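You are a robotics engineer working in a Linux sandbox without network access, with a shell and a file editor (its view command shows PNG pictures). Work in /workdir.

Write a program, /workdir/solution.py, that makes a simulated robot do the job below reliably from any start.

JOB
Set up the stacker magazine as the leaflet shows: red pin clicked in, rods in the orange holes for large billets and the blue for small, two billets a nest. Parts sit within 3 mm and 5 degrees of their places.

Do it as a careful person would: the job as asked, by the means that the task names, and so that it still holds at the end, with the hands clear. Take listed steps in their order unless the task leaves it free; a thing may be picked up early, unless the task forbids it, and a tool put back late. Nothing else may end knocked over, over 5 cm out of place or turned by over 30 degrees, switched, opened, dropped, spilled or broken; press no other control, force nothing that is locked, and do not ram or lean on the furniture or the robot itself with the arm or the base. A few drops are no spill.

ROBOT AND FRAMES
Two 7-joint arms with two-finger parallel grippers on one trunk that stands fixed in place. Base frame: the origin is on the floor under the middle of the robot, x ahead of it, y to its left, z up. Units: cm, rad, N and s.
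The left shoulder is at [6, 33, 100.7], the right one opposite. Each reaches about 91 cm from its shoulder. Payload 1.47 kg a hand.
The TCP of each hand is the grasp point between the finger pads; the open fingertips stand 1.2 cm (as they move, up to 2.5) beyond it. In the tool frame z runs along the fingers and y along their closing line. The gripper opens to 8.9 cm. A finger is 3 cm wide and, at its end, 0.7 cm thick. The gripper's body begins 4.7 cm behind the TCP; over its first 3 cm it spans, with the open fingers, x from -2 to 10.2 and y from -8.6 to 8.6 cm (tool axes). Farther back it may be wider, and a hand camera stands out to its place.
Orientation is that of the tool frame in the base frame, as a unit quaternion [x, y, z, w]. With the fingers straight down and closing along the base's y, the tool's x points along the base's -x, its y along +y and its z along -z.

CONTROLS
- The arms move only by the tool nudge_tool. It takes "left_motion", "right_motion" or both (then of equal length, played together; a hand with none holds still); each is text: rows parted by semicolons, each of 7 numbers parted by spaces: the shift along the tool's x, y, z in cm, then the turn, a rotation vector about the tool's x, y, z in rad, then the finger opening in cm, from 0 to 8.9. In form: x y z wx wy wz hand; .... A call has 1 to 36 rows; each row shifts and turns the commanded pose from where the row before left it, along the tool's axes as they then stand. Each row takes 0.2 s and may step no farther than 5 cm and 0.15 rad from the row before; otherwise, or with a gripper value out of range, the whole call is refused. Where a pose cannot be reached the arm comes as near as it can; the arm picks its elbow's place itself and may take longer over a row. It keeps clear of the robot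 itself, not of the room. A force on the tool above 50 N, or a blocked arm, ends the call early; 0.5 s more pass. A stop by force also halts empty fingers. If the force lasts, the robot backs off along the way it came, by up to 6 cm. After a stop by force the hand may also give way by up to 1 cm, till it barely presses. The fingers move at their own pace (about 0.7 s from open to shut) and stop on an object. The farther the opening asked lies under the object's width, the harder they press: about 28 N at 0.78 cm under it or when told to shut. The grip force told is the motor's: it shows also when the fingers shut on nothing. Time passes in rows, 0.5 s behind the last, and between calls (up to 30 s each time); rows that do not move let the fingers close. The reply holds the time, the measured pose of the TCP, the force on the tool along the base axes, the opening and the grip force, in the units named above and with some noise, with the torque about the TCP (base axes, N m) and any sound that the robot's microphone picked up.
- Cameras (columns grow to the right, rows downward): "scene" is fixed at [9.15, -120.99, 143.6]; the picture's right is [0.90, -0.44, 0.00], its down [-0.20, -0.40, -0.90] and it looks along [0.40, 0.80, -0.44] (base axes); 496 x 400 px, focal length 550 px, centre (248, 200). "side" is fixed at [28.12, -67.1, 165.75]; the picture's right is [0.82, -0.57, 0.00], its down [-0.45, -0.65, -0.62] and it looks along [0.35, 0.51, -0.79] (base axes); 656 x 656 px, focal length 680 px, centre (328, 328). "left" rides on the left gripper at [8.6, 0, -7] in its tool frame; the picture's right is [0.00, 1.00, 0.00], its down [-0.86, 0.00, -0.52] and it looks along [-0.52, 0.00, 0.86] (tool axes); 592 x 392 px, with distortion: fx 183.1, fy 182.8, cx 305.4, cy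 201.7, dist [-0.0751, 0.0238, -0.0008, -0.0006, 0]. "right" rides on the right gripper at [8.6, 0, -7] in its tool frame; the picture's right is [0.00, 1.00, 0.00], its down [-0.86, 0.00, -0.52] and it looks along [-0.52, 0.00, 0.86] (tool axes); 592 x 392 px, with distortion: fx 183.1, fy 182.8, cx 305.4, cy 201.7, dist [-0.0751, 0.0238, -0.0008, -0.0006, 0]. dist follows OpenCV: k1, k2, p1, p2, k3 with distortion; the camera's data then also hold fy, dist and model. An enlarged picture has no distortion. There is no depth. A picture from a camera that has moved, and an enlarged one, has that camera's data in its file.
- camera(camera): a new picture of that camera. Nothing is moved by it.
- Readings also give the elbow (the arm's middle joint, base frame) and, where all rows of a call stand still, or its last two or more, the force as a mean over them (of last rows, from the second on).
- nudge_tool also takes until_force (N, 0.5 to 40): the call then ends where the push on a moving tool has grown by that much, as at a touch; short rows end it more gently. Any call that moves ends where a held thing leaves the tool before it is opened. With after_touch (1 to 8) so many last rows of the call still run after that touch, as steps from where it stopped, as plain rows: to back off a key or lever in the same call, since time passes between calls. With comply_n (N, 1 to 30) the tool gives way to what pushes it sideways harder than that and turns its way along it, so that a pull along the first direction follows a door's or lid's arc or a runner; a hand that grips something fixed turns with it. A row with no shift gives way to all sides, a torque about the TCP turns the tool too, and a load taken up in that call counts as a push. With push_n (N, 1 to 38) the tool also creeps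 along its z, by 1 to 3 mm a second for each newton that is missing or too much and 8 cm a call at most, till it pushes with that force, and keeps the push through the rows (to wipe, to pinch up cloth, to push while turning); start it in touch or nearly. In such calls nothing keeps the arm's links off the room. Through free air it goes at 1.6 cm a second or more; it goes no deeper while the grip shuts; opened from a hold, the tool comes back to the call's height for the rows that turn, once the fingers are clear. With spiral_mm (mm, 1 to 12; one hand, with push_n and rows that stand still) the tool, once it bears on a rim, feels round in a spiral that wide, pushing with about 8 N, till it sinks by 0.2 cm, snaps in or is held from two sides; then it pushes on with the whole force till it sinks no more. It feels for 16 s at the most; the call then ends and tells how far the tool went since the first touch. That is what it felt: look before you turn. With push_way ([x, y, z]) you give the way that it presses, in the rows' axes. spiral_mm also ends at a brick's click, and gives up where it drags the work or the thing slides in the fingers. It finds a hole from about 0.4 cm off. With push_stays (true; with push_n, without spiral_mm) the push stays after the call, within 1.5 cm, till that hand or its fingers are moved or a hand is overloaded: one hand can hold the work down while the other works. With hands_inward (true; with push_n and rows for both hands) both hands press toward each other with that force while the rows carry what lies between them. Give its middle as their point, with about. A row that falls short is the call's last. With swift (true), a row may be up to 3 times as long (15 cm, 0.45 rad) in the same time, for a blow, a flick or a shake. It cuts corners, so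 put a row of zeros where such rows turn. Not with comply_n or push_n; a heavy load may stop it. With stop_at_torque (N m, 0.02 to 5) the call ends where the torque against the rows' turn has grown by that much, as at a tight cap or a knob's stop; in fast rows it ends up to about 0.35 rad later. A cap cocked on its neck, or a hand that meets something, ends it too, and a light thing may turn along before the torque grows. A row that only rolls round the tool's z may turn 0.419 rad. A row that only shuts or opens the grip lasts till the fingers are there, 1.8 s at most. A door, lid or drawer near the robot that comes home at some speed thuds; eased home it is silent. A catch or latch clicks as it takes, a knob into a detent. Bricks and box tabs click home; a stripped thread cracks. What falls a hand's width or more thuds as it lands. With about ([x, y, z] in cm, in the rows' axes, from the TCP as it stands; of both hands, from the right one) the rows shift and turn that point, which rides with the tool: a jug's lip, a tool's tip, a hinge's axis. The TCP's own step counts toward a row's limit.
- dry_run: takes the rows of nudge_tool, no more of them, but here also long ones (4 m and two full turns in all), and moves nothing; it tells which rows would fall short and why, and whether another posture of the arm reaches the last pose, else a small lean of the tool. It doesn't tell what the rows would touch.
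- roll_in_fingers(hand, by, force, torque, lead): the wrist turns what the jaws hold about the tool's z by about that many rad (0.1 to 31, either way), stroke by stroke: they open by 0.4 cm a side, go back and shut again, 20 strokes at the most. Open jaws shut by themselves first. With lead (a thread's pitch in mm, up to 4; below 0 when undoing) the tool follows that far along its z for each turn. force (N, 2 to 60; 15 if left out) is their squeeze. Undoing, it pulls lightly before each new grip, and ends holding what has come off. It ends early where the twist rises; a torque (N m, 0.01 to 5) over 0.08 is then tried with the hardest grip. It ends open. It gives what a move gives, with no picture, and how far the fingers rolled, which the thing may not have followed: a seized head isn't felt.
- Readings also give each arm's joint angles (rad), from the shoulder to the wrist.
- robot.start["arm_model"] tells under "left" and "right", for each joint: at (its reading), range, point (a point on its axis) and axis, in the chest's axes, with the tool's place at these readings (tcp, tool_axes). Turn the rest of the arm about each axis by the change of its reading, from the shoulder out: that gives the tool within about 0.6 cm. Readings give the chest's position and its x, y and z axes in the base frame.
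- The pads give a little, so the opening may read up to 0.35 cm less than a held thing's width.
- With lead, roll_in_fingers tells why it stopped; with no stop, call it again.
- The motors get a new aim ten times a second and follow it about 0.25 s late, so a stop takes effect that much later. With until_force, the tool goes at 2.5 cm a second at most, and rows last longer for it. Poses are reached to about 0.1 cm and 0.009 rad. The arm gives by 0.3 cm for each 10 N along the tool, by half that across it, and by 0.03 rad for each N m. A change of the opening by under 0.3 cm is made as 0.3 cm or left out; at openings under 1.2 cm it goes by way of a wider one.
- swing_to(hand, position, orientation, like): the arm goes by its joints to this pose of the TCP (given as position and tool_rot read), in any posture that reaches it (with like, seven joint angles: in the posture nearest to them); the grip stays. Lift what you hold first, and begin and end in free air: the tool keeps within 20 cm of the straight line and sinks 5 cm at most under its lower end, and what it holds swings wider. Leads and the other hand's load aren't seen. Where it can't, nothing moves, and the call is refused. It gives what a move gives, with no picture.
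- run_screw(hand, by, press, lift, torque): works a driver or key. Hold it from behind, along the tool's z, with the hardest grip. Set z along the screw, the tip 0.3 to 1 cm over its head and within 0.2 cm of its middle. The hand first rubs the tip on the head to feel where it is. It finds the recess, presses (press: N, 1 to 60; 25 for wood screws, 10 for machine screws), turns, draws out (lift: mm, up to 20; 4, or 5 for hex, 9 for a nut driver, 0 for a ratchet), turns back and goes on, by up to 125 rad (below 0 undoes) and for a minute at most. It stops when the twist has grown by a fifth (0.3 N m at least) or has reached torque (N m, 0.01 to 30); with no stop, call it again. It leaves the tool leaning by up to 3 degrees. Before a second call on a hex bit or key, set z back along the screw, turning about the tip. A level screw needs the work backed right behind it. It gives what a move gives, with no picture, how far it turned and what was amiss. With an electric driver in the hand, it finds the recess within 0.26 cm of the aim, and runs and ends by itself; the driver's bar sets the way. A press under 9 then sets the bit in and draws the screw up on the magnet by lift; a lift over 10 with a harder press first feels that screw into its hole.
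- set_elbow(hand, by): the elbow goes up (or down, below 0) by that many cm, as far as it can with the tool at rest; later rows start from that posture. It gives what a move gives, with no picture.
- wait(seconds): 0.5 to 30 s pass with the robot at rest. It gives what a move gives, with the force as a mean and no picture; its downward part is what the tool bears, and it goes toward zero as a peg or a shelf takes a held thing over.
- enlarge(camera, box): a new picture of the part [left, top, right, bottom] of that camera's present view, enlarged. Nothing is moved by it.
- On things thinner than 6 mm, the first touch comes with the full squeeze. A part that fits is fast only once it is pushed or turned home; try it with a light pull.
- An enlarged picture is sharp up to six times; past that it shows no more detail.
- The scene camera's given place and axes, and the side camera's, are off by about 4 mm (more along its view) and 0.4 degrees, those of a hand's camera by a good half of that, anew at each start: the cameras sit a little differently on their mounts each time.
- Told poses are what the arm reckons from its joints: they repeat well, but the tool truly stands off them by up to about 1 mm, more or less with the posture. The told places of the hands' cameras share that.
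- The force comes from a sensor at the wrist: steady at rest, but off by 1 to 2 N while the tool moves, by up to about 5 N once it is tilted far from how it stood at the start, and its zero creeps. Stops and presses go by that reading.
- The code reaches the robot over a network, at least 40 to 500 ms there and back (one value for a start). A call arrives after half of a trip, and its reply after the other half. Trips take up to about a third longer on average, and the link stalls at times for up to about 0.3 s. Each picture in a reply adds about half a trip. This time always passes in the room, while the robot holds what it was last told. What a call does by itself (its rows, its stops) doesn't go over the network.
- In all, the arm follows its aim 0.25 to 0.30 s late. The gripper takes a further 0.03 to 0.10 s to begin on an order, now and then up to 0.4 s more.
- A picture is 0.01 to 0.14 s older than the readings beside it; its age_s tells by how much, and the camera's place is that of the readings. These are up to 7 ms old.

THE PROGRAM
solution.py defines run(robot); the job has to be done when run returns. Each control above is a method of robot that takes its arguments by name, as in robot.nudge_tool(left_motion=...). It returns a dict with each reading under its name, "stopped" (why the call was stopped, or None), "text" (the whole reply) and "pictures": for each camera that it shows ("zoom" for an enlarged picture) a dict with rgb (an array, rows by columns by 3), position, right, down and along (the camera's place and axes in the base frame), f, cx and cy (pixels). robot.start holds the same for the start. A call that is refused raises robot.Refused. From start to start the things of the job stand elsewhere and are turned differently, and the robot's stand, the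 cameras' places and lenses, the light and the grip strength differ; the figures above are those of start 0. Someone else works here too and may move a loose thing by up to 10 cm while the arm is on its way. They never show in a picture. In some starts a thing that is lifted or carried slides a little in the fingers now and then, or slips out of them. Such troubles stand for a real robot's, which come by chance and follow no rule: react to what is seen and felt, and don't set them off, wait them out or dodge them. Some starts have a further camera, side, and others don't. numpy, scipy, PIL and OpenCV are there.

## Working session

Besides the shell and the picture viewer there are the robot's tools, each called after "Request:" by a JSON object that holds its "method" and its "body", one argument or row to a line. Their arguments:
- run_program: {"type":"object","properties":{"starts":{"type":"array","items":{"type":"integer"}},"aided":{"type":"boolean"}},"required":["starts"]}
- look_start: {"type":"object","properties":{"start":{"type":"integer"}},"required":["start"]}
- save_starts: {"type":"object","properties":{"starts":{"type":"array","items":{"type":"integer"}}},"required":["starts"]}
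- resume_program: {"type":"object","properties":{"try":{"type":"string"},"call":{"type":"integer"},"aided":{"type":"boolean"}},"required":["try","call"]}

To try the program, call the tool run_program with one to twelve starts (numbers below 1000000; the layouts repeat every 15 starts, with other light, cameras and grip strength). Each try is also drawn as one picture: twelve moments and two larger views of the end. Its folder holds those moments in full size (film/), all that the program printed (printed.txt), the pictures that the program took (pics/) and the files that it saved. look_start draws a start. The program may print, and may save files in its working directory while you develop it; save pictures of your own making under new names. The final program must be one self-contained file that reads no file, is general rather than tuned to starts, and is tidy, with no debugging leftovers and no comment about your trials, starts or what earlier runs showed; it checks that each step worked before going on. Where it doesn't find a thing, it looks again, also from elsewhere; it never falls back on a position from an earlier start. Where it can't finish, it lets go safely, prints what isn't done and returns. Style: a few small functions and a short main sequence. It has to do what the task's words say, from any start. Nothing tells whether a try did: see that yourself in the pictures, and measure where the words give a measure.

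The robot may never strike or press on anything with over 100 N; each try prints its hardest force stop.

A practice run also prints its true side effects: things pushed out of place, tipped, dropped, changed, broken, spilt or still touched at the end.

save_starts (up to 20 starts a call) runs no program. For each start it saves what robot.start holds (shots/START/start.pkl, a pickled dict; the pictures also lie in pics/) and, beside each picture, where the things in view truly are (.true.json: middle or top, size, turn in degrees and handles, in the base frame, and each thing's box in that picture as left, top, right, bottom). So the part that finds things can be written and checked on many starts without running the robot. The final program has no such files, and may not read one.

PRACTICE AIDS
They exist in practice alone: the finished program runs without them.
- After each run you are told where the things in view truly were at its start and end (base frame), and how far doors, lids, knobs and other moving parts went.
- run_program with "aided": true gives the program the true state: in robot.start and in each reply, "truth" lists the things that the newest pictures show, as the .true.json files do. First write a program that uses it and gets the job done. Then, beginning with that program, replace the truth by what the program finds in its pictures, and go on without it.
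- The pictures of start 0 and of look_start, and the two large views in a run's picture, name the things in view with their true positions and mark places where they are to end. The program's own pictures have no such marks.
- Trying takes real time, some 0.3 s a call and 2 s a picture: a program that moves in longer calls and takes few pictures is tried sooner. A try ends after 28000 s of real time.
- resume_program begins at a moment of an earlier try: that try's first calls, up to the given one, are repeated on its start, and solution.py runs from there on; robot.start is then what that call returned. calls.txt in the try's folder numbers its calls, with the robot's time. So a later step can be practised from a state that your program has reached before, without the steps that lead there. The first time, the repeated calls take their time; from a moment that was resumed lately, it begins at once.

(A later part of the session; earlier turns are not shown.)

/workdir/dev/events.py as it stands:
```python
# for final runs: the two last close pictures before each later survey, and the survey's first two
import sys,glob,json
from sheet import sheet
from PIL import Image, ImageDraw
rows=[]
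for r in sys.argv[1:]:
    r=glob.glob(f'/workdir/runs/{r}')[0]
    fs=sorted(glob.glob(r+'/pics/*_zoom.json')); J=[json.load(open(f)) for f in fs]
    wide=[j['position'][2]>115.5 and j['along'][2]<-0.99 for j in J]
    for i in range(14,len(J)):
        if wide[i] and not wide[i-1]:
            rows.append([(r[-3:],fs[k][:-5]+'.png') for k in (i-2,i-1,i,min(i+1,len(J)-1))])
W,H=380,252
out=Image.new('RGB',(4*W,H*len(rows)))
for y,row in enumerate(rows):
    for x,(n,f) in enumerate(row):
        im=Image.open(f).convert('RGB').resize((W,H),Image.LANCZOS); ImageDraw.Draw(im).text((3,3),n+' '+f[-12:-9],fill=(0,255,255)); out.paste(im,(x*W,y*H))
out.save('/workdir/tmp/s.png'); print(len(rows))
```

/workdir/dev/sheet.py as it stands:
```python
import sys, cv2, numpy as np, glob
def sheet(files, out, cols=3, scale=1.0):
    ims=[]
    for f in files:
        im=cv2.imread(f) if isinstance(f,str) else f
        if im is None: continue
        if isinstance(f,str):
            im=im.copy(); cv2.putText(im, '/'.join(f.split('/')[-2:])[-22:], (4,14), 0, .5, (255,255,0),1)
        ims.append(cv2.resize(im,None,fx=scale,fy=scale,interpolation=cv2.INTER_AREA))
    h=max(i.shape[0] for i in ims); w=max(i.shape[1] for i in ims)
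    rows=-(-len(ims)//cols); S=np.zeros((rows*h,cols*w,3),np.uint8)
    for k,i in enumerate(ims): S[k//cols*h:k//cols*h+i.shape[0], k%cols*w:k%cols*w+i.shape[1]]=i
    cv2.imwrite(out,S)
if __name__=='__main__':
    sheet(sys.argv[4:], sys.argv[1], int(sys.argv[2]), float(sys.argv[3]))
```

```bash
cd /workdir && sed -n 1,520p solution.py
```

```text
"""Sets up the stacker magazine: the red pin, four guide rods a nest, then two layers of billets."""
import math
from collections import Counter
from contextlib import contextmanager, suppress
from copy import copy
from dataclasses import dataclass, replace
from functools import cache
from itertools import product

import cv2
import numpy as np
from scipy.ndimage import label, median_filter, minimum_filter
from scipy.optimize import least_squares
from scipy.spatial.transform import Rotation
from scipy.stats import siegelslopes

DEG = math.pi / 180
UP = np.array([0.0, 0.0, 1.0])

# Sizes of the fixtures in cm; points on them are counted from their middles.
PLATE_SIZE, RACK_SIZE = (16.0, 35.9, 3.2), (28.0, 14.3, 2.5)
NESTS = np.array([(0, 11.5), (0, 0), (0, -11.5)])
ORANGE = 3.335 * np.array([(1, 0), (0, 1), (0, -1), (-1, 0)])
BLUE = 2.535 * math.sqrt(0.5) * np.array([(1, 1), (1, -1), (-1, 1), (-1, -1)])
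RINGS = [(nest + hole, warmth) for nest in NESTS for holes, warmth in ((ORANGE, 1), (BLUE, -1)) for hole in holes]
RED_HOLE, LABEL = (-5.8, 5.75), (-6.1, 0.0)
TABS = [(x, y) for x in (-5.0, 5.0) for y in (-19.2, 19.2)]
RACK_HOLES = [(4.6 * i, 4.6 * j) for i in (-1.5, -0.5, 0.5, 1.5) for j in (-1, 0, 1)]
SPARE_HOLE = (-11.6, 0.0)
HOLE_DEPTH, RACK_DEPTH, PIN_SHAFT, CHAMFER = 2.0, 2.1, 1.8, 0.1
BENCH_FRONT, BENCH_END, WALL = 24.0, 59.5, 67.0
# The pin's head, collar and shaft: paint (1 red, 2 grey) and outline as (distance from the head's end, radius).
PIN_OUTLINE = [(1, [(0, 0.95), (0.3, 1.2), (1.75, 1.2), (2.0, 1.0)]), (1, [(2.0, 0.85), (2.8, 0.85)]),
               (2, [(2.8, 0.5), (4.6, 0.5)])]


@dataclass(frozen=True)
class Kind:
    """A sort of round part. Its grips, best first, are (distance of the pads from its top, its width there)."""
    name: str
    count: int
    radius: float
    length: float
    grips: tuple


PIN = Kind("pin", 1, 1.2, 4.6, ((0.3, 2.4), (-0.25, 2.4), (1.2, 2.4), (5.0, 1.0)))
ROD = Kind("rod", 12, 0.6, 9.0, ((1.1, 1.2), (2.8, 1.2), (4.5, 1.2)))
LARGE = Kind("large billet", 4, 2.6, 4.0, ((0.5, 5.2), (2.0, 5.2)))
SMALL = Kind("small billet", 2, 1.8, 4.0, ((0.3, 3.6), (2.0, 3.6)))
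KINDS = (PIN, ROD, LARGE, SMALL)
HOLES = {LARGE: ORANGE, SMALL: BLUE}


@dataclass(eq=False)
class Part:
    """A part, or a place for one: the middle of its top (the pin's head) and the way from foot to top."""
    kind: Kind
    top: np.ndarray
    axis: np.ndarray

    @property
    def lying(self):
        return abs(self.axis[2]) < 0.98

    @property
    def true(self):
        """Whether it stands upright or lies level, so that its slope is known exactly."""
        return abs(self.axis[2]) in (0, 1)

    @property
    def middle(self):
        return self.top - self.axis * self.kind.length / 2

    @property
    def bearing(self):
        return math.atan2(self.axis[1], self.axis[0])

    @property
    def half_height(self):
        return abs(self.axis[2]) * self.kind.length / 2 + math.hypot(*self.axis[:2]) * self.kind.radius

    @property
    def block(self):
        shape = (self.kind.length / 2, self.kind.radius, 0) if self.lying else (0, 0, self.kind.radius)
        return *(self.middle + self.half_height * UP), self.bearing, *shape

    def flipped(self):
        return Part(self.kind, self.top - self.axis * self.kind.length, -self.axis)


class Trouble(Exception):
    """A step that did not work."""


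def heading(yaw):
    return np.stack([np.cos(yaw), np.sin(yaw), np.zeros_like(yaw)], -1)


def unit(vectors):
    return vectors / np.linalg.norm(vectors, axis=-1, keepdims=True)


def turned(points, yaw):
    return np.asarray(points) @ [[math.cos(yaw), math.sin(yaw)], [-math.sin(yaw), math.cos(yaw)]]


def on(pose, point, height=0.0):
    """The place in the base frame of a point on a fixture whose top has the pose (x, y, z, yaw)."""
    return np.append(pose[:2] + turned(point, pose[3]), pose[2] + height)


def at_height(place, height):
    return np.append(place[:2], height)


def apart(a, b):
    return math.dist(a[:2], b[:2])


# ---------------------------------------------------------------- seeing

class View:
    """A hand camera's picture, with the camera's place corrected by its mounting error."""

    def __init__(self, shot, mount):
        axes = np.column_stack([shot["right"], shot["down"], shot["along"]])
        self.shot, self.image = shot, np.log(shot["rgb"].astype(np.float32) + 15)
        self.origin = shot["position"] + axes @ mount[:3]
        self.axes = axes @ Rotation.from_rotvec(mount[3:]).as_matrix()

    def pixels(self, points):
        local = (points - self.origin) @ self.axes
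        return self.shot["f"] * local[..., :2] / np.maximum(local[..., 2:], 0.1) + (self.shot["cx"], self.shot["cy"])

    def towards(self, points, height):
        """Where the lines of sight to some places pass that height."""
        rays = points - self.origin
        return self.origin + rays * (height - self.origin[2]) / rays[..., 2:]

    def colours(self, points):
        """Logarithms of red, green and blue at a 2-D array of places; NaN outside the picture."""
        pixels = self.pixels(points).astype(np.float32)
        return cv2.remap(self.image, pixels, None, cv2.INTER_LINEAR, borderValue=(math.nan,) * 3)

    def darkness(self, places):
        """How much darker than most of the picture some places are. It tells a hole from a rod's top."""
        return np.median(self.image[..., 0]) - self.colours(places)[..., 0]


def grid(centre, half, step):
    """Places on a level rectangle round the centre, x along the rows and y along the columns."""
    xs, ys = (np.arange(-round(h / step), round(h / step) + 1) * step for h in np.broadcast_to(half, 2))
    return centre + np.stack(np.meshgrid(xs, ys, [0.0], indexing="ij"), -1)[:, :, 0]


def shifted(image, cells):
    """The image moved so that each cell holds what lay so many cells from it."""
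    move = np.float32([[1, 0, -cells[1]], [0, 1, -cells[0]]])
    return cv2.warpAffine(image, move, image.shape[1::-1])


def widened(score, cells):
    """A map whose peaks are wider by so many cells, yet still highest in their middles."""
    return cv2.GaussianBlur(cv2.dilate(score, None, iterations=cells), (0, 0), 1)


def peak(score):
    return np.unravel_index(np.argmax(score), score.shape)


def peaks(score, places, least, spacing):
    """The peaks of a map that are so high and so far apart at least, best first, as (score, cell)."""
    found = []
    while score.max() > least:
        found.append((score.max(), peak(score)))
        score = score * (np.linalg.norm(places - places[peak(score)], axis=-1) > spacing)
    return found


def tones(colours):
    """Brightness and two hues, weighted so that edges of hue count as much as edges of shade."""
    return colours @ np.float32([[0.33, 1.5, 1], [0.33, 0, -1], [0.33, -1.5, 0]])


def ring_map(view, places, step):
    """How well a painted ring fits at each place: up to 1 for an orange one, down to -1 for a blue one."""
    warmth = np.nan_to_num(np.exp(view.colours(places)) @ np.float32([1, 0, -1]))
    radius = np.linalg.norm(grid(0, 1.25, step), axis=-1)
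    ring, disc = np.exp(-((radius - 0.89) / 0.17) ** 2), (radius < 1.26) / np.sum(radius < 1.26)
    kernel = disc * (ring - np.sum(ring * disc))
    spread = cv2.filter2D(warmth ** 2, -1, disc) - cv2.filter2D(warmth, -1, disc) ** 2
    return cv2.filter2D(warmth, -1, kernel) / np.sqrt((np.abs(spread) + 50) * np.sum(kernel * ring))


def edge_maps(view, places, step, count=12):
    """For each of some directions, how surely an edge faces that way at each place (0 to 1)."""
    image = cv2.GaussianBlur(tones(view.colours(places)), (0, 0), 0.8)
    gx, gy = np.nan_to_num(np.gradient(image, step, axis=(0, 1)))
    xx, xy, yy = (np.sum(a * b, -1) for a, b in ((gx, gx), (gx, gy), (gy, gy)))
    floor = (0.035 / step) ** 2
    for angle in np.arange(count) * math.pi / count:
        facing = (xx - yy) * math.cos(2 * angle) + 2 * xy * math.sin(2 * angle)
        yield angle, np.maximum(facing / (xx + yy + floor), 0) ** 2


def circle_map(view, places, step, radius):
    """The share of a level circle round each place that runs along an edge."""
    return np.mean([shifted(edges, side * radius / step * heading(angle))
                    for angle, edges in edge_maps(view, places, step) for side in (1, -1)], 0)


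def best_pose_of(pattern, places, step):
    """Where a pattern of (point, map) collects the most from its maps: that score and the pose."""
    pattern = [(point, widened(score, 1)) for point, score in pattern]
    found = []
    for yaw in np.arange(-20, 21, 2) * DEG:
        score = np.mean([shifted(score, turned(point, yaw) / step) for point, score in pattern], 0)
        found.append((score.max(), np.append(places[peak(score)], yaw)))
    return max(found, key=lambda item: item[0])


def fit_circle(view, centre, radius):
    """Fits a level circle to the edge near the given one: centre, radius and the share that lies on the edge."""
    ways = heading(np.arange(60) * 6 * DEG)
    terms = np.column_stack([ways[:, :2], np.ones(len(ways))])
    for reach in (0.3, 0.2):
        offsets = np.arange(-reach, reach, 0.01)
        profile = tones(view.colours(centre + (radius + offsets)[:, None] * ways[:, None]))
        slope = np.gradient(cv2.GaussianBlur(profile, (0, 0), 2.5, sigmaY=0.7), 0.01, axis=1)
        strength = np.nan_to_num(np.linalg.norm(slope, axis=-1))
        edge, clear = offsets[strength.argmax(1)], strength.max(1) > 0.3
        fit = least_squares(lambda p: (terms @ p - edge) * clear, np.zeros(3), loss="cauchy", f_scale=0.03)
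        centre, radius = centre + (*fit.x[:2], 0), radius + fit.x[2]
    return centre, radius, np.mean(clear & (np.abs(fit.fun) < 0.07))


def find_circle(view, guess, radius, reach):
    """The middle of a level disc of that radius within reach of the guess, or None."""
    step = 0.03 + radius / 40
    places = grid(guess, reach + radius + 0.2, step)
    score = circle_map(view, places, step, radius) * (np.linalg.norm(places - guess, axis=-1) <= reach)
    centre, seen_radius, share = fit_circle(view, places[peak(score)], radius)
    least = 0.3 if radius > 1 else 0.48  # the fingers can hide much of a wide disc, but not of a small one
    good = score.max() > least and share > 0.55 and -CHAMFER - 0.03 - radius / 150 < seen_radius - radius < 0.13
    return centre if good else None


def outline_scores(view, kind, ends):
    """How clearly cylinders, each given by two ends, stand out in grey from what is round them; NaN if out of view."""
    middle, axis = ends.mean(1, keepdims=True), unit(np.diff(ends, axis=1))
    sight = unit(middle - view.origin)
    side = unit(np.cross(axis, sight))
    lengthways = np.cross(sight, side)
    bulge = np.cross(axis, side) * np.sign(np.sum(axis * sight, -1, keepdims=True))
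    spine = middle + axis * kind.length * np.linspace(-0.43, 0.43, 8)[:, None]
    rim = axis * kind.length / 2 + kind.radius * heading(np.radians([55, 90, 125]))[:, :2] @ np.hstack([side, bulge])
    border = np.hstack([spine + kind.radius * side, spine - kind.radius * side, middle + rim, middle - rim])
    outward = np.repeat(np.hstack([side, -side, lengthways, -lengthways]), [8, 8, 3, 3], 1)
    outer, inner, core = (tones(view.colours(border + depth * outward)) for depth in (0.17, -0.17, -0.5))
    contrast, tint = np.sum((outer - inner) ** 2, -1), np.sum(core[..., 1:] ** 2, -1)
    shares = np.add.reduceat(contrast / (contrast + 0.02) / (1 + 16 * tint ** 2), [0, 8, 16, 19], 1) / [8, 8, 3, 3]
    return np.prod(shares ** [0.35, 0.35, 0.15, 0.15], 1)


def best_ends(views, kind, pairs):
    """Of some pairs of ends, the one whose four clearest views bear it out best: that score and the pair."""
    scores = np.sort(np.nan_to_num([outline_scores(view, kind, pairs) for view in views]), 0)[-4:].mean(0)
    return scores.max(), pairs[scores.argmax()]


def fit_ends(views, kind, ends, freedom):
    """Shifts the ends of a cylinder, by less and less and as freely as given for each axis, for the best fit."""
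    shifts = np.random.default_rng(0).normal(size=(6, 500, 2, 3)) * np.linspace(0, 1, 500)[:, None, None] * freedom
    for size, shift in zip(np.geomspace(0.4, 0.06, len(shifts)), shifts):
        score, ends = best_ends(views, kind, ends + size * shift)
    return score, ends


def bars_in(view, kind, height):
    """The ends of what looks like lying cylinders in a view: pairs of parallel edges of the right length."""
    step, half = 0.12 + kind.radius / 20, kind.length / 2
    places, near, scores = grid(at_height(view.origin, height), (26, 40), step), grid(0, half + 2, step), []
    for angle, edges in edge_maps(view, places, step, 36):
        along, across = np.abs(near @ heading(angle + 90 * DEG)), near @ heading(angle)
        line = np.exp(-(across / step) ** 2) * np.sign(half - along) * (along < half + 2)
        side = cv2.filter2D(edges, -1, line / line[line > 0].sum())
        scores.append(np.minimum(*(shifted(side, way * kind.radius / step * heading(angle)) for way in (1, -1))))
    for _, cell in peaks(np.max(scores, 0), places, 0.25, 1.5)[:15]:
        axis = heading((np.argmax([score[cell] for score in scores]) * 5 + 90) * DEG)
        yield places[cell] + np.outer((-half, half), axis)


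def ring_sightings(view, plate):
    """The plate's rings that this view shows clearly, as (point on the plate, where it is seen)."""
    found = []
    for point, warmth in RINGS:
        places = grid(on(plate, point), 2.7, 0.03)
        score = warmth * ring_map(view, places, 0.03)[40:-40, 40:-40]
        if score.max() > 0.75:
            found.append((point, places[40:-40, 40:-40][peak(score)]))
    return found


def plate_drift(view, plate, place):
    """How far from their reckoned places the view shows the rings that are nearest to a place."""
    nearest = sorted(ring_sightings(view, plate), key=lambda sighting: apart(sighting[1], place))[:8]
    drifts = [at - on(plate, point) for point, at in nearest if apart(at, place) < 16]
    return np.median(drifts, 0) if len(drifts) > 2 else np.zeros(3)


def calibrate(shots, mount, plate):
    """Fits a camera's mounting error and the plate's pose to the rings in some of its pictures."""
    sightings = [(shot, ring_sightings(View(shot, mount), plate)) for shot in shots]
    sightings = [(shot, [point for point, _ in found], View(shot, mount).pixels(np.array([at for _, at in found])))
                 for shot, found in sightings if len(found) > 5]
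    if len(sightings) < 3:
        raise Trouble("too few of the plate's rings were seen")

    def misfit(p):
        errors = [View(shot, p[:6]).pixels(np.array([on(p[6:], point) for point in points])) - pixels
                  for shot, points, pixels in sightings]
        # The error is held small, or it would also take up what the arm itself is off by.
        return np.concatenate([*map(np.ravel, errors), p[:3] / 0.12, p[3:6] / 0.001])

    fit = least_squares(misfit, np.concatenate([mount, plate]), loss="soft_l1", f_scale=0.7)
    return fit.x[:6], fit.x[6:]


# ---------------------------------------------------------------- the bench

def distance_to(block, points):
    """How far each point is from an upright block: (x, y, top, yaw, half length, half width, radius of corners)."""
    x, y, top, yaw, length, width, radius = block
    along, across = np.moveaxis(np.abs(turned(points[..., :2] - (x, y), -yaw)) - (length, width), -1, 0)
    aside = np.hypot(np.maximum(along, 0), np.maximum(across, 0)) + np.minimum(np.maximum(along, across), 0)
    return np.maximum(aside - radius, points[..., 2] - top)


class Bench:
    """What is known to be on the bench: the fixtures' poses, the loose and the placed parts, and where grips failed."""

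    def __init__(self, plate):
        self.plate, self.rack = plate, None
        self.height = plate[2] - PLATE_SIZE[2]
        self.leaflet = (np.zeros(1), np.full(1, 1e3))
        self.loose, self.placed, self.failed = [], [], []
        self.leeway = 0.0  # by how much a hand may come nearer to things than usual

    def missing(self, kind):
        """How many parts of a kind are not accounted for."""
        return kind.count - sum(part.kind is kind for part in self.loose + self.placed)

    def failures(self, place, reach):
        """How often a grip has failed near a place."""
        return sum(math.dist(place, tcp) < reach for tcp in self.failed)

    def forget(self, part):
        self.loose, self.placed = ([other for other in parts if math.dist(other.middle, part.middle) > 0.7]
                                   for parts in (self.loose, self.placed))

    def without(self, *parts):
        """The bench as it would be with those parts taken away."""
        bench = copy(self)
        for part in parts:
            bench.forget(part)
        return bench

    def note_placed(self, goals):
        """Counts the loose parts that sit in one of the goals as placed."""
        for goal, part in product(goals, self.loose):
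            if part.kind is goal.kind and math.dist(part.top, goal.top) < 0.7:
                self.forget(part)
                self.placed.append(goal)

    def on_plate(self, part):
        return self.floor(part.middle) == self.plate[2]

    def fixtures(self):
        """The plate, the rack and the plate's tabs as blocks."""
        blocks = [(*pose, size[0] / 2, size[1] / 2, 0) for pose, size in
                  ((self.plate, PLATE_SIZE), (self.rack, RACK_SIZE)) if pose is not None]
        return blocks + [(*on(self.plate, tab, 0.7 - PLATE_SIZE[2]), self.plate[3], 1.2, 1.4, 0) for tab in TABS]

    def blocks(self):
        return self.fixtures() + [part.block for part in self.loose + self.placed]

    def clearance(self, points, blocks):
        """How far each point is from the blocks, the wall and the leaflet, which leans back from its foot."""
        x, y, z = np.moveaxis(points, -1, 0)
        room = np.interp(y, *self.leaflet) + (z - self.height) * math.tan(20 * DEG) - x - 0.5
        room = np.minimum(room, self.plate[1] + WALL - 1 - y)
        return np.min([room, *(distance_to(block, points) for block in blocks)], 0)

    def over_top(self, points):
        """How far each point is from the bench itself."""
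        return np.hypot(*np.maximum((self.plate[0] - BENCH_FRONT - points[:, 0], points[:, 2] - self.height), 0))

    def has_room_for(self, part):
        """Whether a part that was seen can be a further one, and not a known grey one seen at another depth."""
        known = [other for other in self.loose + self.placed if other.kind is not PIN]
        return (self.clearance(part.middle, [other.block for other in known]) > min(part.kind.radius - 0.4, 1.2)
                and all(math.dist(part.top, other.top) > 3.1 for other in known))

    def floor(self, places):
        """The height of the bench, plate or rack under a place or an array of them."""
        feet = places * (1, 1, 0) + self.height * UP
        tops = [np.where(distance_to(block, feet) < 0, block[2], self.height) for block in self.fixtures()[:2]]
        return np.max(tops, 0)

    def hidden(self, view, places):
        """Which of some places lie behind the plate or the rack."""
        behind = np.zeros(places.shape[:-1], bool)
        for block in self.fixtures()[:2]:
            if block[2] > places[..., 2].max():
                behind |= distance_to(block, view.towards(places, block[2] - 0.01)) < 0
        return behind


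def leaflet_foot(views, bench):
    """For each y, the x at which the white leaflet behind the plate begins: on a line, and far off past its ends."""
    places = grid(on(bench.plate, (22, 0), -PLATE_SIZE[2]), (14, 45), 0.5)
    white = np.zeros(places.shape[:2], np.uint8)
    for view in views:
        plain = np.nanmedian(view.colours(grid(at_height(view.origin, bench.height), 18, 1)).min(-1))
        white |= view.colours(places).min(-1) > plain + 0.45
    _, labels, stats, _ = cv2.connectedComponentsWithStats(white)
    behind_plate = np.bincount(labels[:, 60:-60].ravel(), minlength=len(stats))
    behind_plate[0] = 0
    white = (labels == behind_plate.argmax()) & (behind_plate.max() > 50)
    ys, foot = places[0, :, 1], np.where(white.any(0), places[white.argmax(0), 0, 0], 1e3)
    line = np.polyval(siegelslopes(foot[60:-60], ys[60:-60]), ys)
    stretches, _ = label(median_filter(foot, 9) < line + 1.2)
    along = (stretches > 0) & np.isin(stretches, stretches[60:-60])
    return ys, minimum_filter(np.where(along, line, 1e3), 5)


def redness(colours):
    """Red less green, for its brightness: about 0.1 on the bench and 0.6 on the pin."""
    return np.nan_to_num(np.tanh((colours[..., 0] - colours[..., 1]) / 2))


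def pin_shadow(view, pin, centre, step, size):
    """The pin as the view would show it on a level grid round the centre: masks of its red and its grey."""
    side = np.cross(pin.axis, UP) if pin.lying else np.array([1.0, 0, 0])
    circle = heading(np.arange(24) * 15 * DEG)[:, :2] @ [side, np.cross(pin.axis, side)]
    image = np.zeros((2 * size + 1,) * 2, np.uint8)
    for paint, outline in PIN_OUTLINE[::1 if (view.origin - pin.middle) @ pin.axis < 0 else -1]:
        points = np.concatenate([pin.top - depth * pin.axis + radius * circle for depth, radius in outline])
        cells = (view.towards(points, centre[2]) - centre)[:, 1::-1] / step + size
        cv2.fillConvexPoly(image, cv2.convexHull(np.int32(cells * 16)), paint, shift=4)
    return np.float32(np.dstack([image == 1, image == 2]))


def fit_pin(view, bench, poses):
    """Shifts each of some poses of the pin to fit the colours; gives the best overlap (0 to 1) and that pin."""
    step, size, centre = 0.05, 75, poses[0].top - 1.3 * poses[0].axis
    places = grid(centre, 5.5, step)
    colours = view.colours(places)
    ring = np.linalg.norm(view.towards(places, bench.plate[2]) - on(bench.plate, RED_HOLE), axis=-1) < 1.3
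    shown = ~(ring | bench.hidden(view, places) | np.isnan(colours[..., 0]))
    red = np.clip((redness(colours) - 0.27) / 0.08, -1, 1) * shown
    coolness, blue = np.nan_to_num([colours[..., 2] - colours[..., 0], colours[..., 2]])
    steely = np.maximum(coolness - np.median(coolness) - 0.12, blue - np.median(blue) - 0.35)
    grey = np.clip(steely / 0.1, -1, 1) * shown
    evidence, found = np.float32(np.dstack([red, 0.6 * grey])), []
    for pin in poses:
        score = cv2.matchTemplate(evidence, pin_shadow(view, pin, centre, step, size), cv2.TM_CCORR)
        found.append((score.max(), replace(pin, top=pin.top + places[size:-size, size:-size][peak(score)] - centre)))
    score, pin = max(found, key=lambda item: item[0])
    return score / (max(np.sum(red > 0), 4.5 / step ** 2) + 1 / step ** 2), pin


def loose_pin(view, bench, guess):
    """The pin, lying or standing on its head, whose red is near the guess: overlap and pin."""
    floor = np.append(guess[:2], bench.floor(guess))
    poses = [Part(PIN, floor + PIN.radius * UP + 1.3 * axis, axis) for axis in heading(np.arange(120) * 3 * DEG)]
    return fit_pin(view, bench, poses + [Part(PIN, floor, -UP)])


def pins_in(view, bench):
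    """The red patches of a view that could be the pin, as (overlap, pin)."""
    places = grid(on(bench.plate, (0, 0), PIN.radius - PLATE_SIZE[2]), (35, 75), 0.2)
    red = (redness(view.colours(places)) > 0.3) & (bench.clearance(places, []) > 0)
    _, labels, stats, _ = cv2.connectedComponentsWithStats(np.uint8(red))
    patches = [places[labels == n].mean(0) for n, area in enumerate(stats[:, 4] * 0.2 ** 2) if 2.5 < area < 20]
    return [loose_pin(view, bench, view.towards(patch, bench.floor(patch) + PIN.radius)) for patch in patches]


# ---------------------------------------------------------------- the arms

WIDE, NARROW = [130, 85, 480, 317], [155, 100, 455, 300]  # boxes of a hand's picture that are enlarged
WIDEST = 8.9  # of the fingers
WRIST, WRIST_ASIDE, WRIST_RADIUS = 24.66, 7.63, 4.6  # how far its axle lies behind and beside the TCP; its housing
USUAL, LEVEL = 30 * DEG, 55 * DEG  # tilts: where the camera looks straight down; beyond which the hand counts as level
FINGER = ((0, 0, 5), (0.7, 0, 0.9), (1.45, 1.3, 1.8), (1.7, 3.3, 1.7))  # faces: thickness, start from the tip, length


def frame(yaw, tilt):
    """Tool axes of a hand that points down, leant by tilt towards yaw, the side that its camera is on."""
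    ahead, c, s = heading(yaw), np.cos(tilt)[..., None], np.sin(tilt)[..., None]
    return np.stack([c * ahead + s * UP, np.cross(ahead, UP), s * ahead - c * UP], -1)


def wrapped(angle):
    return (angle + math.pi) % (2 * math.pi) - math.pi


def fingertip(opening):
    """How far the fingertips stand beyond the TCP."""
    return np.interp(opening, [0, 2.4, 3.6, 5.2, 7, 8.9], [2.5, 2.53, 2.48, 2.26, 1.85, 1.22])


def patch(corner, along, across):
    """Points that cover a parallelogram."""
    counts = [math.ceil(np.linalg.norm(side) / 0.9) + 1 for side in (along, across)]
    return np.array([np.add(corner, np.multiply(along, a) + np.multiply(across, b))
                     for a in np.linspace(0, 1, counts[0]) for b in np.linspace(0, 1, counts[1])])
```

```bash
cd /workdir/dev && python events.py '052_start469' '052_start460' '052_start465' '052_start461'; cd ..; ls runs/052_start471/pics/*.json | tail -30 | xargs -n1 basename | tr '\n' ' '; cat runs/052_start471/pics/610_zoom.json | head -c 900
```

```text
5
450_zoom.json 452_zoom.json 459_zoom.json 465_zoom.json 469_zoom.json 471_zoom.json 478_zoom.json 483_zoom.json 487_zoom.json 494_zoom.json 500_zoom.json 511_zoom.json 513_zoom.json 516_zoom.json 523_zoom.json 528_zoom.json 532_zoom.json 535_zoom.json 545_zoom.json 550_zoom.json 555_zoom.json 557_zoom.json 563_zoom.json 568_zoom.json 572_zoom.json 581_zoom.json 587_zoom.json 595_zoom.json 603_zoom.json 610_zoom.json {"position": [74.36, -12.62, 101.37], "right": [0.7051, -0.7091, 0.004], "down": [-0.709, -0.7049, 0.0181], "along": [-0.0101, -0.0157, -0.9998], "f": 339.2, "cx": 296.1, "cy": 199.1, "age_s": 0.029}
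```

View /workdir/tmp/s.png

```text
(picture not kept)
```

```bash
cd /workdir && sed -n 520,1010p solution.py
```

```text
@cache
def hand_points(opening):
    """Points on the hand in the tool frame: those of the fingers, and those of the rest."""
    y, z, elbow = opening / 2, fingertip(opening), 5.3 + 0.37 * opening
    finger = np.concatenate([patch((-1.5, y + thickness, z - back), (3, 0, 0), (0, 0, -length))
                             for thickness, back, length in FINGER])
    link = patch((-0.6, y + 1.7, z - 4.5), (1.2, 0, 0), (0, elbow - y - 1.7, 0.8 - z))
    rest = [patch((x0, -half, z0), (x1 - x0, 0, z1 - z0), (0, 2 * half, 0)) for x0, z0, x1, z1, half in (
        (2.4, -4.4, -2.4, -4.4, 5), (-2.4, -4.4, -3.7, -14.5, 5), (-5.6, -8.2, -5.6, -12.3, 1.7),
        (-4.7, -14.5, -4.7, -29, 3.5), (2.4, -4.7, 10.2, -4.7, 1.7), (10.2, -4.7, 10.8, -9, 1.7))]
    return np.concatenate([finger, finger * (1, -1, 1)]), np.concatenate([link, link * (1, -1, 1), *rest])


class Arm:
    """One arm: its last readings, its kinematics, its moves and its camera."""

    def __init__(self, robot, side):
        self.robot, self.side, self.sign = robot, side, 1 if side == "left" else -1
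        self.model = {name: np.array(values) for name, values in robot.start["arm_model"][side].items()}
        self.chest = np.array(robot.start["chest position"]), np.transpose(robot.start["chest axes"])
        self.shoulder = self.links(self.model["at"])[0][1]
        self.mount, self.opening, self.heard = np.zeros(6), WIDEST, ""
        self.keep_from(self.shoulder[1] + 15)
        self.read(robot.start)

    def keep_from(self, wall):
        """Sets the y of the wall on the left, and a resting place that is clear of it and of the other arm."""
        self.wall = wall if self.side == "left" else math.inf
        self.home = np.array([34, min(self.shoulder[1], self.wall - 23), self.shoulder[2] + 7])

    def read(self, reply):
        self.stopped, self.heard = reply.get("stopped"), self.heard + (reply.get("heard") or "")
        self.tcp, self.force, self.joints = (np.array(reply[f"{self.side}_{name}"], float)
                                             for name in ("position", "contact_force", "joint angles"))
        self.width = reply[self.side + "_width"]
        self.axes = Rotation.from_quat(reply[self.side + "_tool_rot"]).as_matrix()

    @property
    def gripping(self):
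        return self.width > self.opening + 0.3

    def azimuth(self, place):
        return math.atan2(place[1] - self.shoulder[1], place[0] - self.shoulder[0])

    def spare_reach(self, tcp, axes):
        """How much farther the arm could stretch in that pose; 0 where the wrist is too near the wall's door handle."""
        wrist = tcp - WRIST * axes[:, 2]
        along, across, aside = (wrist - self.shoulder) @ axes[:, ::-1]
        clear = wrist[1] < self.wall - np.interp(wrist[0], (64, 68), (20, 14))
        return (64.9 - math.hypot(along, math.hypot(across, aside) - WRIST_ASIDE)) * clear

    def wrist_axle(self, tcp, axes):
        """Points along the wrist's axle. It hangs below a level hand, and slants as that turns from the arm."""
        behind = tcp - WRIST * axes[:, 2]
        axle = unit(np.cross(axes[:, 2], self.shoulder + 90 * UP - behind))
        aside = np.cross(axes[:, 2], axle)
        return behind - math.copysign(WRIST_ASIDE, aside[2]) * aside + np.outer(np.linspace(-6, 6, 5), axle)

    def links(self, joints):
        """At some joint angles: a point on each joint followed by the TCP, and the tool's axes."""
        (shift, turn), points = self.chest, []
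        rotations = Rotation.from_rotvec(self.model["axis"] * (joints - self.model["at"])[:, None]).as_matrix()
        for point, rotation in zip(self.model["point"], rotations):
            points.append(turn @ point + shift)
            turn = turn @ rotation
            shift = points[-1] - turn @ point
        return points + [turn @ self.model["tcp"] + shift], turn @ self.model["tool_axes"].T

    def posture(self, tcp, axes, guess):
        """Joint angles for a pose: the arm twisted about as guessed, and its bulging forearm clear of the wall."""
        def misfit(joints):
            points, seen = self.links(joints)
            elbow = points[3][1] - self.wall + np.interp(points[3][0], (8, 20), (16, 21))
            twist = (joints - guess)[[2, 4]] * (0.15, 0.1)
            return [*(points[7] - tcp), *(30 * (seen - axes).ravel()), *twist, 0.08 * max(elbow, 0)]

        limits = self.model["range"].T * 0.97
        return least_squares(misfit, np.clip(guess, *limits), bounds=limits).x

    def play(self, steps, **options):
        """Plays steps of the tool; tells whether they ran to their end."""
        rows = "; ".join(" ".join(f"{v:.5f}" for v in (*step, self.opening)) for step in steps)
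        try:
            self.read(self.robot.nudge_tool(**{self.side + "_motion": rows}, **options))
        except self.robot.Refused as refusal:
            raise Trouble(f"a move of the {self.side} hand was refused") from refusal
        return not self.stopped

    def stay(self, rows=1, **options):
        return self.play([np.zeros(6)] * rows, **options)

    def grip(self, opening):
        self.opening = float(np.clip(opening, 0, WIDEST))
        self.stay()

    def spread(self, opening=WIDEST):
        if abs(self.opening - opening) > 0.2:
            self.grip(opening)

    def move(self, tcp, axes=None, stride=3.5, **options):
        """Goes a short way straight to a pose; tells whether it got there."""
        turn = np.zeros(3) if axes is None else Rotation.from_matrix(self.axes.T @ axes).as_rotvec()
        count = math.ceil(max(np.linalg.norm(tcp - self.tcp) / stride, np.linalg.norm(turn) / 0.12, 1))
        step = self.axes.T @ (tcp - self.tcp) / count
        steps = [(*Rotation.from_rotvec(-turn * n / count).apply(step), *turn / count) for n in range(count)]
        return self.play(steps + [np.zeros(6)], **options) and np.linalg.norm(tcp - self.tcp) < 0.8

    def rise(self, height):
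        return self.tcp[2] > height - 0.5 or self.move(at_height(self.tcp, height))

    def swing(self, tcp, axes, joints, halvings=3):
        """Goes by the joints to a posture, in stages where the hand would sag or stray from the straight line."""
        middle, chord = (self.joints + joints) / 2, (self.tcp + tcp) / 2
        points, between = self.links(middle)
        if halvings and (apart(points[7], chord) > 3 or points[7][2] < min(self.tcp[2], tcp[2]) - 0.8):
            self.swing(chord, between, self.posture(chord, between, middle), halvings - 1)
            return self.swing(tcp, axes, joints, halvings - 1)
        try:
            self.read(self.robot.swing_to(hand=self.side, position=tcp.tolist(), like=joints.tolist(),
                                          orientation=Rotation.from_matrix(axes).as_quat().tolist()))
        except self.robot.Refused:
            self.move(tcp, axes)
        if self.stopped or math.dist(tcp, self.tcp) > 3:
            raise Trouble(f"the {self.side} hand was stopped on its way")

    def travel(self, tcp, yaw, tilt):
        """Goes to a pose that is high enough for nothing to be in the way; it rises first."""
        axes = frame(yaw, tilt)
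        if np.linalg.norm(tcp - self.tcp) + 20 * np.linalg.norm(axes - self.axes) > 3:
            self.rise(min(tcp[2], self.home[2] - 13))
            azimuth = self.azimuth(tcp - WRIST * axes[:, 2])
            guess = [-self.sign * azimuth, 0.3, 0, 1.8, 0, 1.3 - 1.6 * tilt, self.sign * wrapped(yaw - azimuth)]
            self.swing(tcp, axes, self.posture(tcp, axes, guess))

    def park(self):
        self.travel(self.home, 0.0, 0.0)

    def shot(self, box=NARROW):
        return self.robot.enlarge(camera=self.side, box=box)["pictures"]["zoom"]

    def look(self):
        return View(self.shot(), self.mount)


def busy_first(arms):
    """The arms, beginning with the one that is away from its resting place."""
    return sorted(arms, key=lambda arm: -apart(arm.tcp, arm.home))


def make_way(arms, arm):
    """Parks the other arm."""
    for other in arms:
        if other is not arm:
            other.park()


# ---------------------------------------------------------------- choosing how to take and put a part

STANDING_TILTS, LYING_TILTS = (20, 25, 30, 40, 50), (-25, -15, 5, 20, 30, 45, 55)  # of the hand, in degrees


@dataclass(eq=False)
class Hold:
    """How a part sits in the hand: the point on its axis that lies depth below its top, and that axis (tool frame)."""
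    point: np.ndarray
    axis: np.ndarray
    depth: float
    width: float
    opening: float
    yaw: float
    tilt: float
    cost: float
    exact: bool

    @property
    def top(self):
        return self.point + self.depth * self.axis

    @property
    def loose(self):
        return self.width + 0.9


@dataclass
class Pose:
    """The hand's yaw and tilt at a part, and how far the hand is above where the hold would have it."""
    cost: float
    yaw: float = 0.0
    tilt: float = 0.0
    rise: float = 0.0

    @property
    def axes(self):
        return frame(self.yaw, self.tilt)

    def tcp(self, hold, part):
        return part.top - hold.depth * part.axis - self.axes @ hold.point + self.rise * UP


@dataclass
class Move:
    """One part's way: the arm and hold that take it, and the place that it is put in."""
    cost: float
    arm: Arm
    hold: Hold
    part: Part
    taking: Pose
    place: Part = None
    putting: Pose = None

    @property
    def grip_tcp(self):
        return self.taking.tcp(self.hold, self.part)


def carry_height(bench, kind=None):
    """The height of the TCP at which a hand, and what it holds, passes over everything."""
    return bench.height + 17 + (3.8 if kind is ROD else 0)


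def hold_of(part, yaw, tilt, depth, width, cost, offset=0.0):
    """The hold with the pads' middle at a depth below the part's top, or as near to that as the floor allows."""
    axes, point = frame(yaw, tilt), part.top - depth * part.axis
    tcp = point + offset - 1.1 * axes[:, 2]
    fingers = hand_points(width)[0] @ axes.T
    if part.lying:
        under = unit(part.axis[2] * part.axis - UP)
        tcp -= under * max(0, np.max((tcp + fingers - point) @ under) - part.kind.radius - 0.3)
    tcp[2] += max(0, part.middle[2] - part.half_height + 0.25 - tcp[2] - fingers[:, 2].min())
    axis, opening = axes.T @ part.axis, min(1.5 * width + 0.9, width + 2.2)
    skew = math.asin(abs(axis[1])) if abs(axis[1]) < 0.83 else None
    if skew is not None:
        # The closing pads turn a part that lies askew between them straight.
        axis, opening = unit(axis * (1, 0, 1)), max(opening, width / math.cos(skew) + 0.8 + 3 * math.tan(skew))
    return Hold(axes.T @ (point - tcp), axis, depth, width, opening, yaw, tilt, cost, part.true and (skew or 0) < 0.5)


def holds(bench, part):
    """The ways to hold a part: across it, or end to end if it lies and is short."""
    kind = part.kind
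    if not part.lying:
        tilts = STANDING_TILTS if part.axis[2] > 0 else (65,)
        return [hold_of(part, 0, tilt * DEG, *kind.grips[0], 0) for tilt in tilts]
    skews = (0, -12, 12, -24, 24, -38, 38, -52, 52)[:9 if kind is ROD else 3]
    found = []
    for (rank, (depth, width)), turn, skew, tilt in product(enumerate(kind.grips), (0, 180), skews, LYING_TILTS):
        if abs(skew) < 30 or depth > 2:
            # Slanted fingertips touch little of a thin part, which then swings between them or escapes.
            slant = max(abs(tilt) - 20, 0) * (0.6 if depth > kind.length else 0.5 * (kind is ROD and tilt < 0))
            cost = 0.4 * rank + 0.1 * abs(skew) + slant
            found.append(hold_of(part, part.bearing + (turn + skew) * DEG, tilt * DEG, depth, width, cost))
    if kind is ROD:
        found += [replace(hold, opening=hold.width + 0.8, cost=hold.cost + 2) for hold in found
                  if abs(math.sin(hold.yaw - part.bearing)) < 0.01]
    for yaw in np.append(part.bearing + np.array([90, -90]) * DEG, bench.plate[3] + np.arange(4) * 90 * DEG):
        skew = abs(heading(yaw) @ part.axis)
        if skew < 0.5 and kind.length < 6 and part.true:
            for tilt, shift in product((0, 15, 20), np.arange(-1.2, 1.3, 0.2)):
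                hold = hold_of(part, yaw, tilt * DEG, kind.length / 2, round(kind.length + 0.5 * skew, 1),
                               3 + 2 * skew + 10 * abs(shift), shift * heading(yaw))
                foot = hold.top - kind.length * hold.axis
                if abs(foot[0]) < 1.8 and foot[2] < fingertip(hold.width):
                    found.append(hold)
    if kind in (LARGE, SMALL):
        found += [hold_of(part, part.bearing + turn * DEG, tilt * DEG, kind.length / 2, kind.length, 8, lift * UP)
                  for turn, tilt, lift in product((90, -90), (0, 15, 30), np.multiply((0.5, 0.8, 0.95), kind.radius))]
    return found


def orientations(bench, hold, place):
    """The yaws and tilts at which a part in that hold stands or lies as it should."""
    pitch = math.atan2(hold.axis[0], -hold.axis[2])
    for tilt in {round(wrapped(tilt), 5) for tilt in (hold.tilt, *(pitch + np.arange(4) * 90 * DEG))}:
        axis = frame(0.0, tilt) @ hold.axis
        if -31 * DEG < tilt < 81 * DEG and abs(axis[2] - place.axis[2]) < (0.1 if place.lying else 1e-6):
            if abs(hold.axis[1]) < 0.5 or abs(tilt - hold.tilt) < 1e-3:
                yaws = ([place.bearing - math.atan2(axis[1], axis[0])] if place.lying
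                        else bench.plate[3] + np.arange(48) * 7.5 * DEG)
                yield from ((yaw, tilt) for yaw in yaws)


def best_pose(arm, bench, hold, part, choices, opening, slack=0.0):
    """Of some yaws and tilts, the hand's best pose for having a part at its place, or up to slack above it."""
    azimuth, poses = arm.azimuth(part.top), []
    for yaw, tilt in choices:
        pose = Pose(0, yaw, tilt)
        turn, axes, tcp = wrapped(yaw - azimuth), pose.axes, pose.tcp(hold, part)
        above = at_height(tcp, carry_height(bench, part.kind))
        spare = min(arm.spare_reach(tcp, axes), arm.spare_reach(above, axes) + 0.5)
        if spare > 1 and abs(turn) < (0.9 if tilt > LEVEL else 2.8):
            poses.append(Pose(0.4 * turn ** 2 + 1.5 * abs(tilt - USUAL) + 3 / min(spare, 6), azimuth + turn, tilt))
    if not poses:
        return Pose(math.inf)
    blocks = [block for block in bench.blocks() if apart(block, part.top) < 36 + block[5]]
    fingers, body = hand_points(opening)
    points = np.concatenate([fingers, hand_points(hold.width)[0], body])
    margin = np.repeat((0, 0.4, WRIST_RADIUS), (2 * len(fingers), len(body), 5))
    best = Pose(math.inf)
    for rise in np.arange(0, slack + 0.1, 0.25)[::-1]:
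        for pose in sorted(poses, key=lambda pose: pose.cost):
            if pose.cost + 3 * rise + 1 / 1.2 >= best.cost:
                break
            tcp, axes = pose.tcp(hold, part) + rise * UP, pose.axes
            hand = np.concatenate([tcp + points @ axes.T, arm.wrist_axle(tcp, axes)])
            room = min(np.min(bench.clearance(hand, blocks) - margin) + bench.leeway, 1.2)
            cost = pose.cost + 3 * rise + 1 / max(room, 0.01)
            if room <= 0.1 or np.min(bench.over_top(hand) - margin) < 0.15:
                poses.remove(pose)
            elif cost < best.cost:
                best = Pose(cost, pose.yaw, pose.tilt, rise)
    return best


def takings(arms, bench, parts):
    """All ways to take one of the parts. Ways that have failed cost more; a hand leaves to the other its near rods."""
    parts = parts + [part.flipped() for part in parts if part.lying and part.kind is not PIN]
    for part in parts:
        for arm, hold in product(arms, holds(bench, part)):
            choices = [(hold.yaw, hold.tilt)] if part.lying else orientations(bench, hold, part)
            pose = best_pose(arm, bench.without(part), hold, part, choices, hold.opening)
            if pose.cost < math.inf:
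                move = Move(pose.cost + hold.cost, arm, hold, part, pose)
                move.cost += 4 * bench.failures(move.grip_tcp, 0.5)
                move.cost -= 0.1 * apart(part.top, arm.shoulder * (1, -1, 1)) * (part.kind is ROD and not part.lying)
                yield move


def slack_at(bench, place):
    """How far above its place a part may be let go: a billet as soon as the rods guide it."""
    if place.kind in (LARGE, SMALL) and bench.on_plate(place):
        return bench.plate[2] - HOLE_DEPTH + ROD.length - 1.2 - (place.top[2] - place.kind.length)
    return 0.75 if place.lying else 0.0


def best_move(bench, moves, place):
    """The best of some ways to take a part, completed by a way to put it in that place; or None."""
    best, known = None, {}
    for move in sorted(moves, key=lambda move: move.cost):
        hold = move.hold
        if best and move.cost + 1.3 > best.cost:
            break
        if hold.exact or bench.floor(place.middle) == bench.height:
            key = (move.arm, hold.tilt, hold.depth, *hold.point.round(2), *hold.axis.round(2))
            if key not in known:
                known[key] = best_pose(move.arm, bench.without(move.part), hold, place,
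                                       orientations(bench, hold, place), hold.loose, slack_at(bench, place))
            if move.cost + known[key].cost < (best.cost if best else math.inf):
                best = replace(move, cost=move.cost + known[key].cost, place=place, putting=known[key])
    return best


def resting_places(bench, kind):
    """Free places where a part can be put down to be taken anew: standing first, and far from the bench's edge."""
    spots = [on(bench.plate, (-14.5, y), -PLATE_SIZE[2]) for y in sorted(range(-24, 25, 4), key=abs)]
    standing = [on(bench.rack, hole, -RACK_DEPTH) for hole in RACK_HOLES] if kind is ROD else spots
    if kind is PIN:
        standing, spots = [], [on(bench.plate, (-3.5, -5.75))] + spots
    places = [Part(kind, foot + kind.length * UP, UP) for foot in standing]
    places += [Part(kind, spot + kind.radius * UP + axis * kind.length / 2, axis)
               for spot in spots for axis in heading(np.radians([0, 45, -45, 90, -90, 135, -135]))]
    for place in places:
        spine = place.top - np.outer(np.linspace(0, 1, 5) * kind.length, place.axis)
        blocks = [block for block in bench.blocks() if block[2] > bench.floor(place.middle)]
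        if bench.clearance(spine - place.lying * kind.radius * UP, blocks).min() > kind.radius + 1.5:
            yield place


def detour(arms, bench, moves, goal, stages=2):
    """The best of some ways to take a part, on to a resting place from which the goal can be reached; or None."""
    found = []
    for place in resting_places(bench, goal.kind) if moves and stages else ():
        first = (stages > 1 or not place.lying) and best_move(bench, moves, place)
        onward = first and plan(arms, bench.without(first.part), [place], goal, (stages - 1) * place.lying)
        if onward:
            found.append((first.cost + onward.cost + 4 * (bench.floor(place.middle) == bench.height), first))
        if len(found) == 4:
            break
    return min(found, key=lambda item: item[0], default=(0, None))[1]


def plan(arms, bench, parts, goal, stages=2):
    """The best move of one of the parts, to the goal or else towards it; or None."""
    moves = list(takings(arms, bench, parts))
    return best_move(bench, moves, goal) or detour(arms, bench, moves, goal, stages)


def rolls(bench, billet):
    """Ways to lap the shut fingers over a lying billet and roll it in line with the plate: billet, hold, path."""
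    kind = billet.kind
    for turn, lap in product((90, -90), (3.5, 2.5, 1.5, 0.8)):
        end = billet.middle - lap * heading(billet.bearing + turn * DEG)
        inwards = abs(end[0] - bench.plate[0]) < abs(billet.middle[0] - bench.plate[0])
        if inwards and bench.clearance(end, bench.blocks()) > kind.radius - 1:
            for skew, tilt, shift in product((0, -15, 15, -30, 30), (45 * DEG, 55 * DEG), (0, -1.2, 1.2)):
                yaw, point = billet.bearing + (turn + skew) * DEG, (-1.5 - kind.radius, 0, fingertip(0) - lap)
                hold = Hold(np.array(point), billet.axis @ frame(yaw, tilt), kind.length / 2 + shift, 0, 0, yaw, tilt,
                            0.05 * abs(skew) + abs(shift) - 3 * lap, False)
                yield billet, hold, [-(lap + 0.5) * (heading(yaw) + frame(yaw, tilt)[:, 2])]


def slews(bench, rod):
    """Ways to work an end of a rod away from a wall, by strokes that push it on and roll it aside: rod, hold, path."""
    for end, turn in product((rod, rod.flipped()), (90, -90)):
        wall = end.bearing - wrapped(4 * (end.bearing - bench.plate[3])) / 4
        ahead, side = -heading(wall), heading(wall + turn * DEG)
        if bench.clearance(end.top + UP + 2.5 * side, bench.blocks()) > 0.8:
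            stroke = np.array([(1.4, 0), (1.9, 1.4), (1.3, 1.4), (1.3, 0)]) @ [ahead, side]
            path = [*(point + 0.6 * n * ahead for n in range(5) for point in stroke), np.zeros(3)]
            for facing, tilt, shift in product((90, -90), (0, 10), np.arange(0, 1.3, 0.2)):
                cost = 5 * shift + 0.1 * tilt
                yield end, hold_of(end, wall + facing * DEG, tilt * DEG, -1.9, 0, cost, shift * side), path


def best_shove(arms, bench, part):
    """The best way to shift a lying rod or billet that cannot be gripped where it is: move and path; or None."""
    others, found = bench.without(part), []
    for (end, hold, path), arm in product((slews if part.kind is ROD else rolls)(others, part), arms):
        pose = best_pose(arm, others, hold, end, [(hold.yaw, hold.tilt)], 0.0)
        if pose.cost < math.inf:
            found.append((Move(pose.cost + hold.cost, arm, hold, end, pose), path))
    return min(found, key=lambda item: item[0].cost, default=None)


def rods_in_the_way(arms, bench, part, goal):
    """The fewest placed rods that have to go for a fallen part to be taken out from among them."""
    rods = [rod for rod in bench.placed if rod.kind is ROD]
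    bare = bench.without(*rods)

    def met(move):
        hand = np.concatenate([*hand_points(move.hold.opening), hand_points(move.hold.width)[0]])
        return [rod for rod in rods if distance_to(rod.block, move.grip_tcp + hand @ move.taking.axes.T).min() < 0.55]

    moves = [replace(move, cost=move.cost + 5 * len(met(move))) for move in takings(arms, bare, [part])]
    move = detour(arms, bare, moves, goal)
    return met(move) if move else []


# ---------------------------------------------------------------- looking over the bench

# Where the left hand looks down from, round by round, as (x, y from the bench's middle); the right hand mirrors it.
LOOKOUTS = [[(62, 14), (66, 40)], [(54, 24), (54, 42)], [(69, 20), (70, 34)]]


def overview(arms, middle, spots):
    """Wide pictures of both hands from above some spots, as (arm, picture)."""
    shots = []
    for arm in busy_first(arms):
        make_way(arms, arm)
        for x, y in spots:
            arm.travel(np.array([x, middle + y * arm.sign, arm.home[2] - 1]), 0.0, USUAL)
            arm.spread()
            shots.append((arm, arm.shot(WIDE)))
    return shots


def find_plate(views):
    """The plate's pose, roughly, from the pattern of its rings; or None."""
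    found = []
    for depth in np.arange(34, 50, 1.3):
        places = grid(np.array([70, 0, views[0].origin[2] - depth]), (22, 45), 0.25)
        rings = np.array([ring_map(view, places, 0.25) for view in views])
        maps = {1: rings.max(0), -1: -rings.min(0)}
        found.append(best_pose_of([(point, maps[warmth]) for point, warmth in RINGS], places, 0.25))
    score, plate = max(found, key=lambda item: item[0])
    return plate if score > 0.5 else None


def find_rack(views, bench):
    """The rack's pose from the pattern of its rods' tops; or None."""
    height = RACK_SIZE[2] - RACK_DEPTH + ROD.length
    places = grid(on(bench.plate, (0, 0), height - PLATE_SIZE[2]), (20, 55), 0.1)
    tops = np.max([circle_map(view, places, 0.1, ROD.radius) for view in views], 0)
    tops *= np.linalg.norm(places - bench.plate[:3], axis=-1) > 24
    score, rack = best_pose_of([(hole, tops) for hole in RACK_HOLES], places, 0.1)
    return rack - (0, 0, height - RACK_SIZE[2], 0) if score > 0.55 else None


def study_plate(arms, plate, shots):
    """Each hand views the plate from three sides, which tells how its camera sits; gives the plate's pose."""
    poses = []
    for arm in busy_first(arms):
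        make_way(arms, arm)
        target = on(plate, (0, 6 * arm.sign))
        azimuth, own = arm.azimuth(target), [shot for owner, shot in shots if owner is arm]
        spot = arm.shoulder + min(apart(target, arm.shoulder) - 3, 69) * heading(azimuth)
        spot[2] = plate[2] + 15
        for turn, tilt in ((-75, 25), (0, 45), (75, 25)):
            arm.travel(spot, azimuth + turn * DEG, tilt * DEG)
            own.append(arm.shot())
        arm.mount, pose = calibrate(own, *calibrate(own, arm.mount, plate))
```

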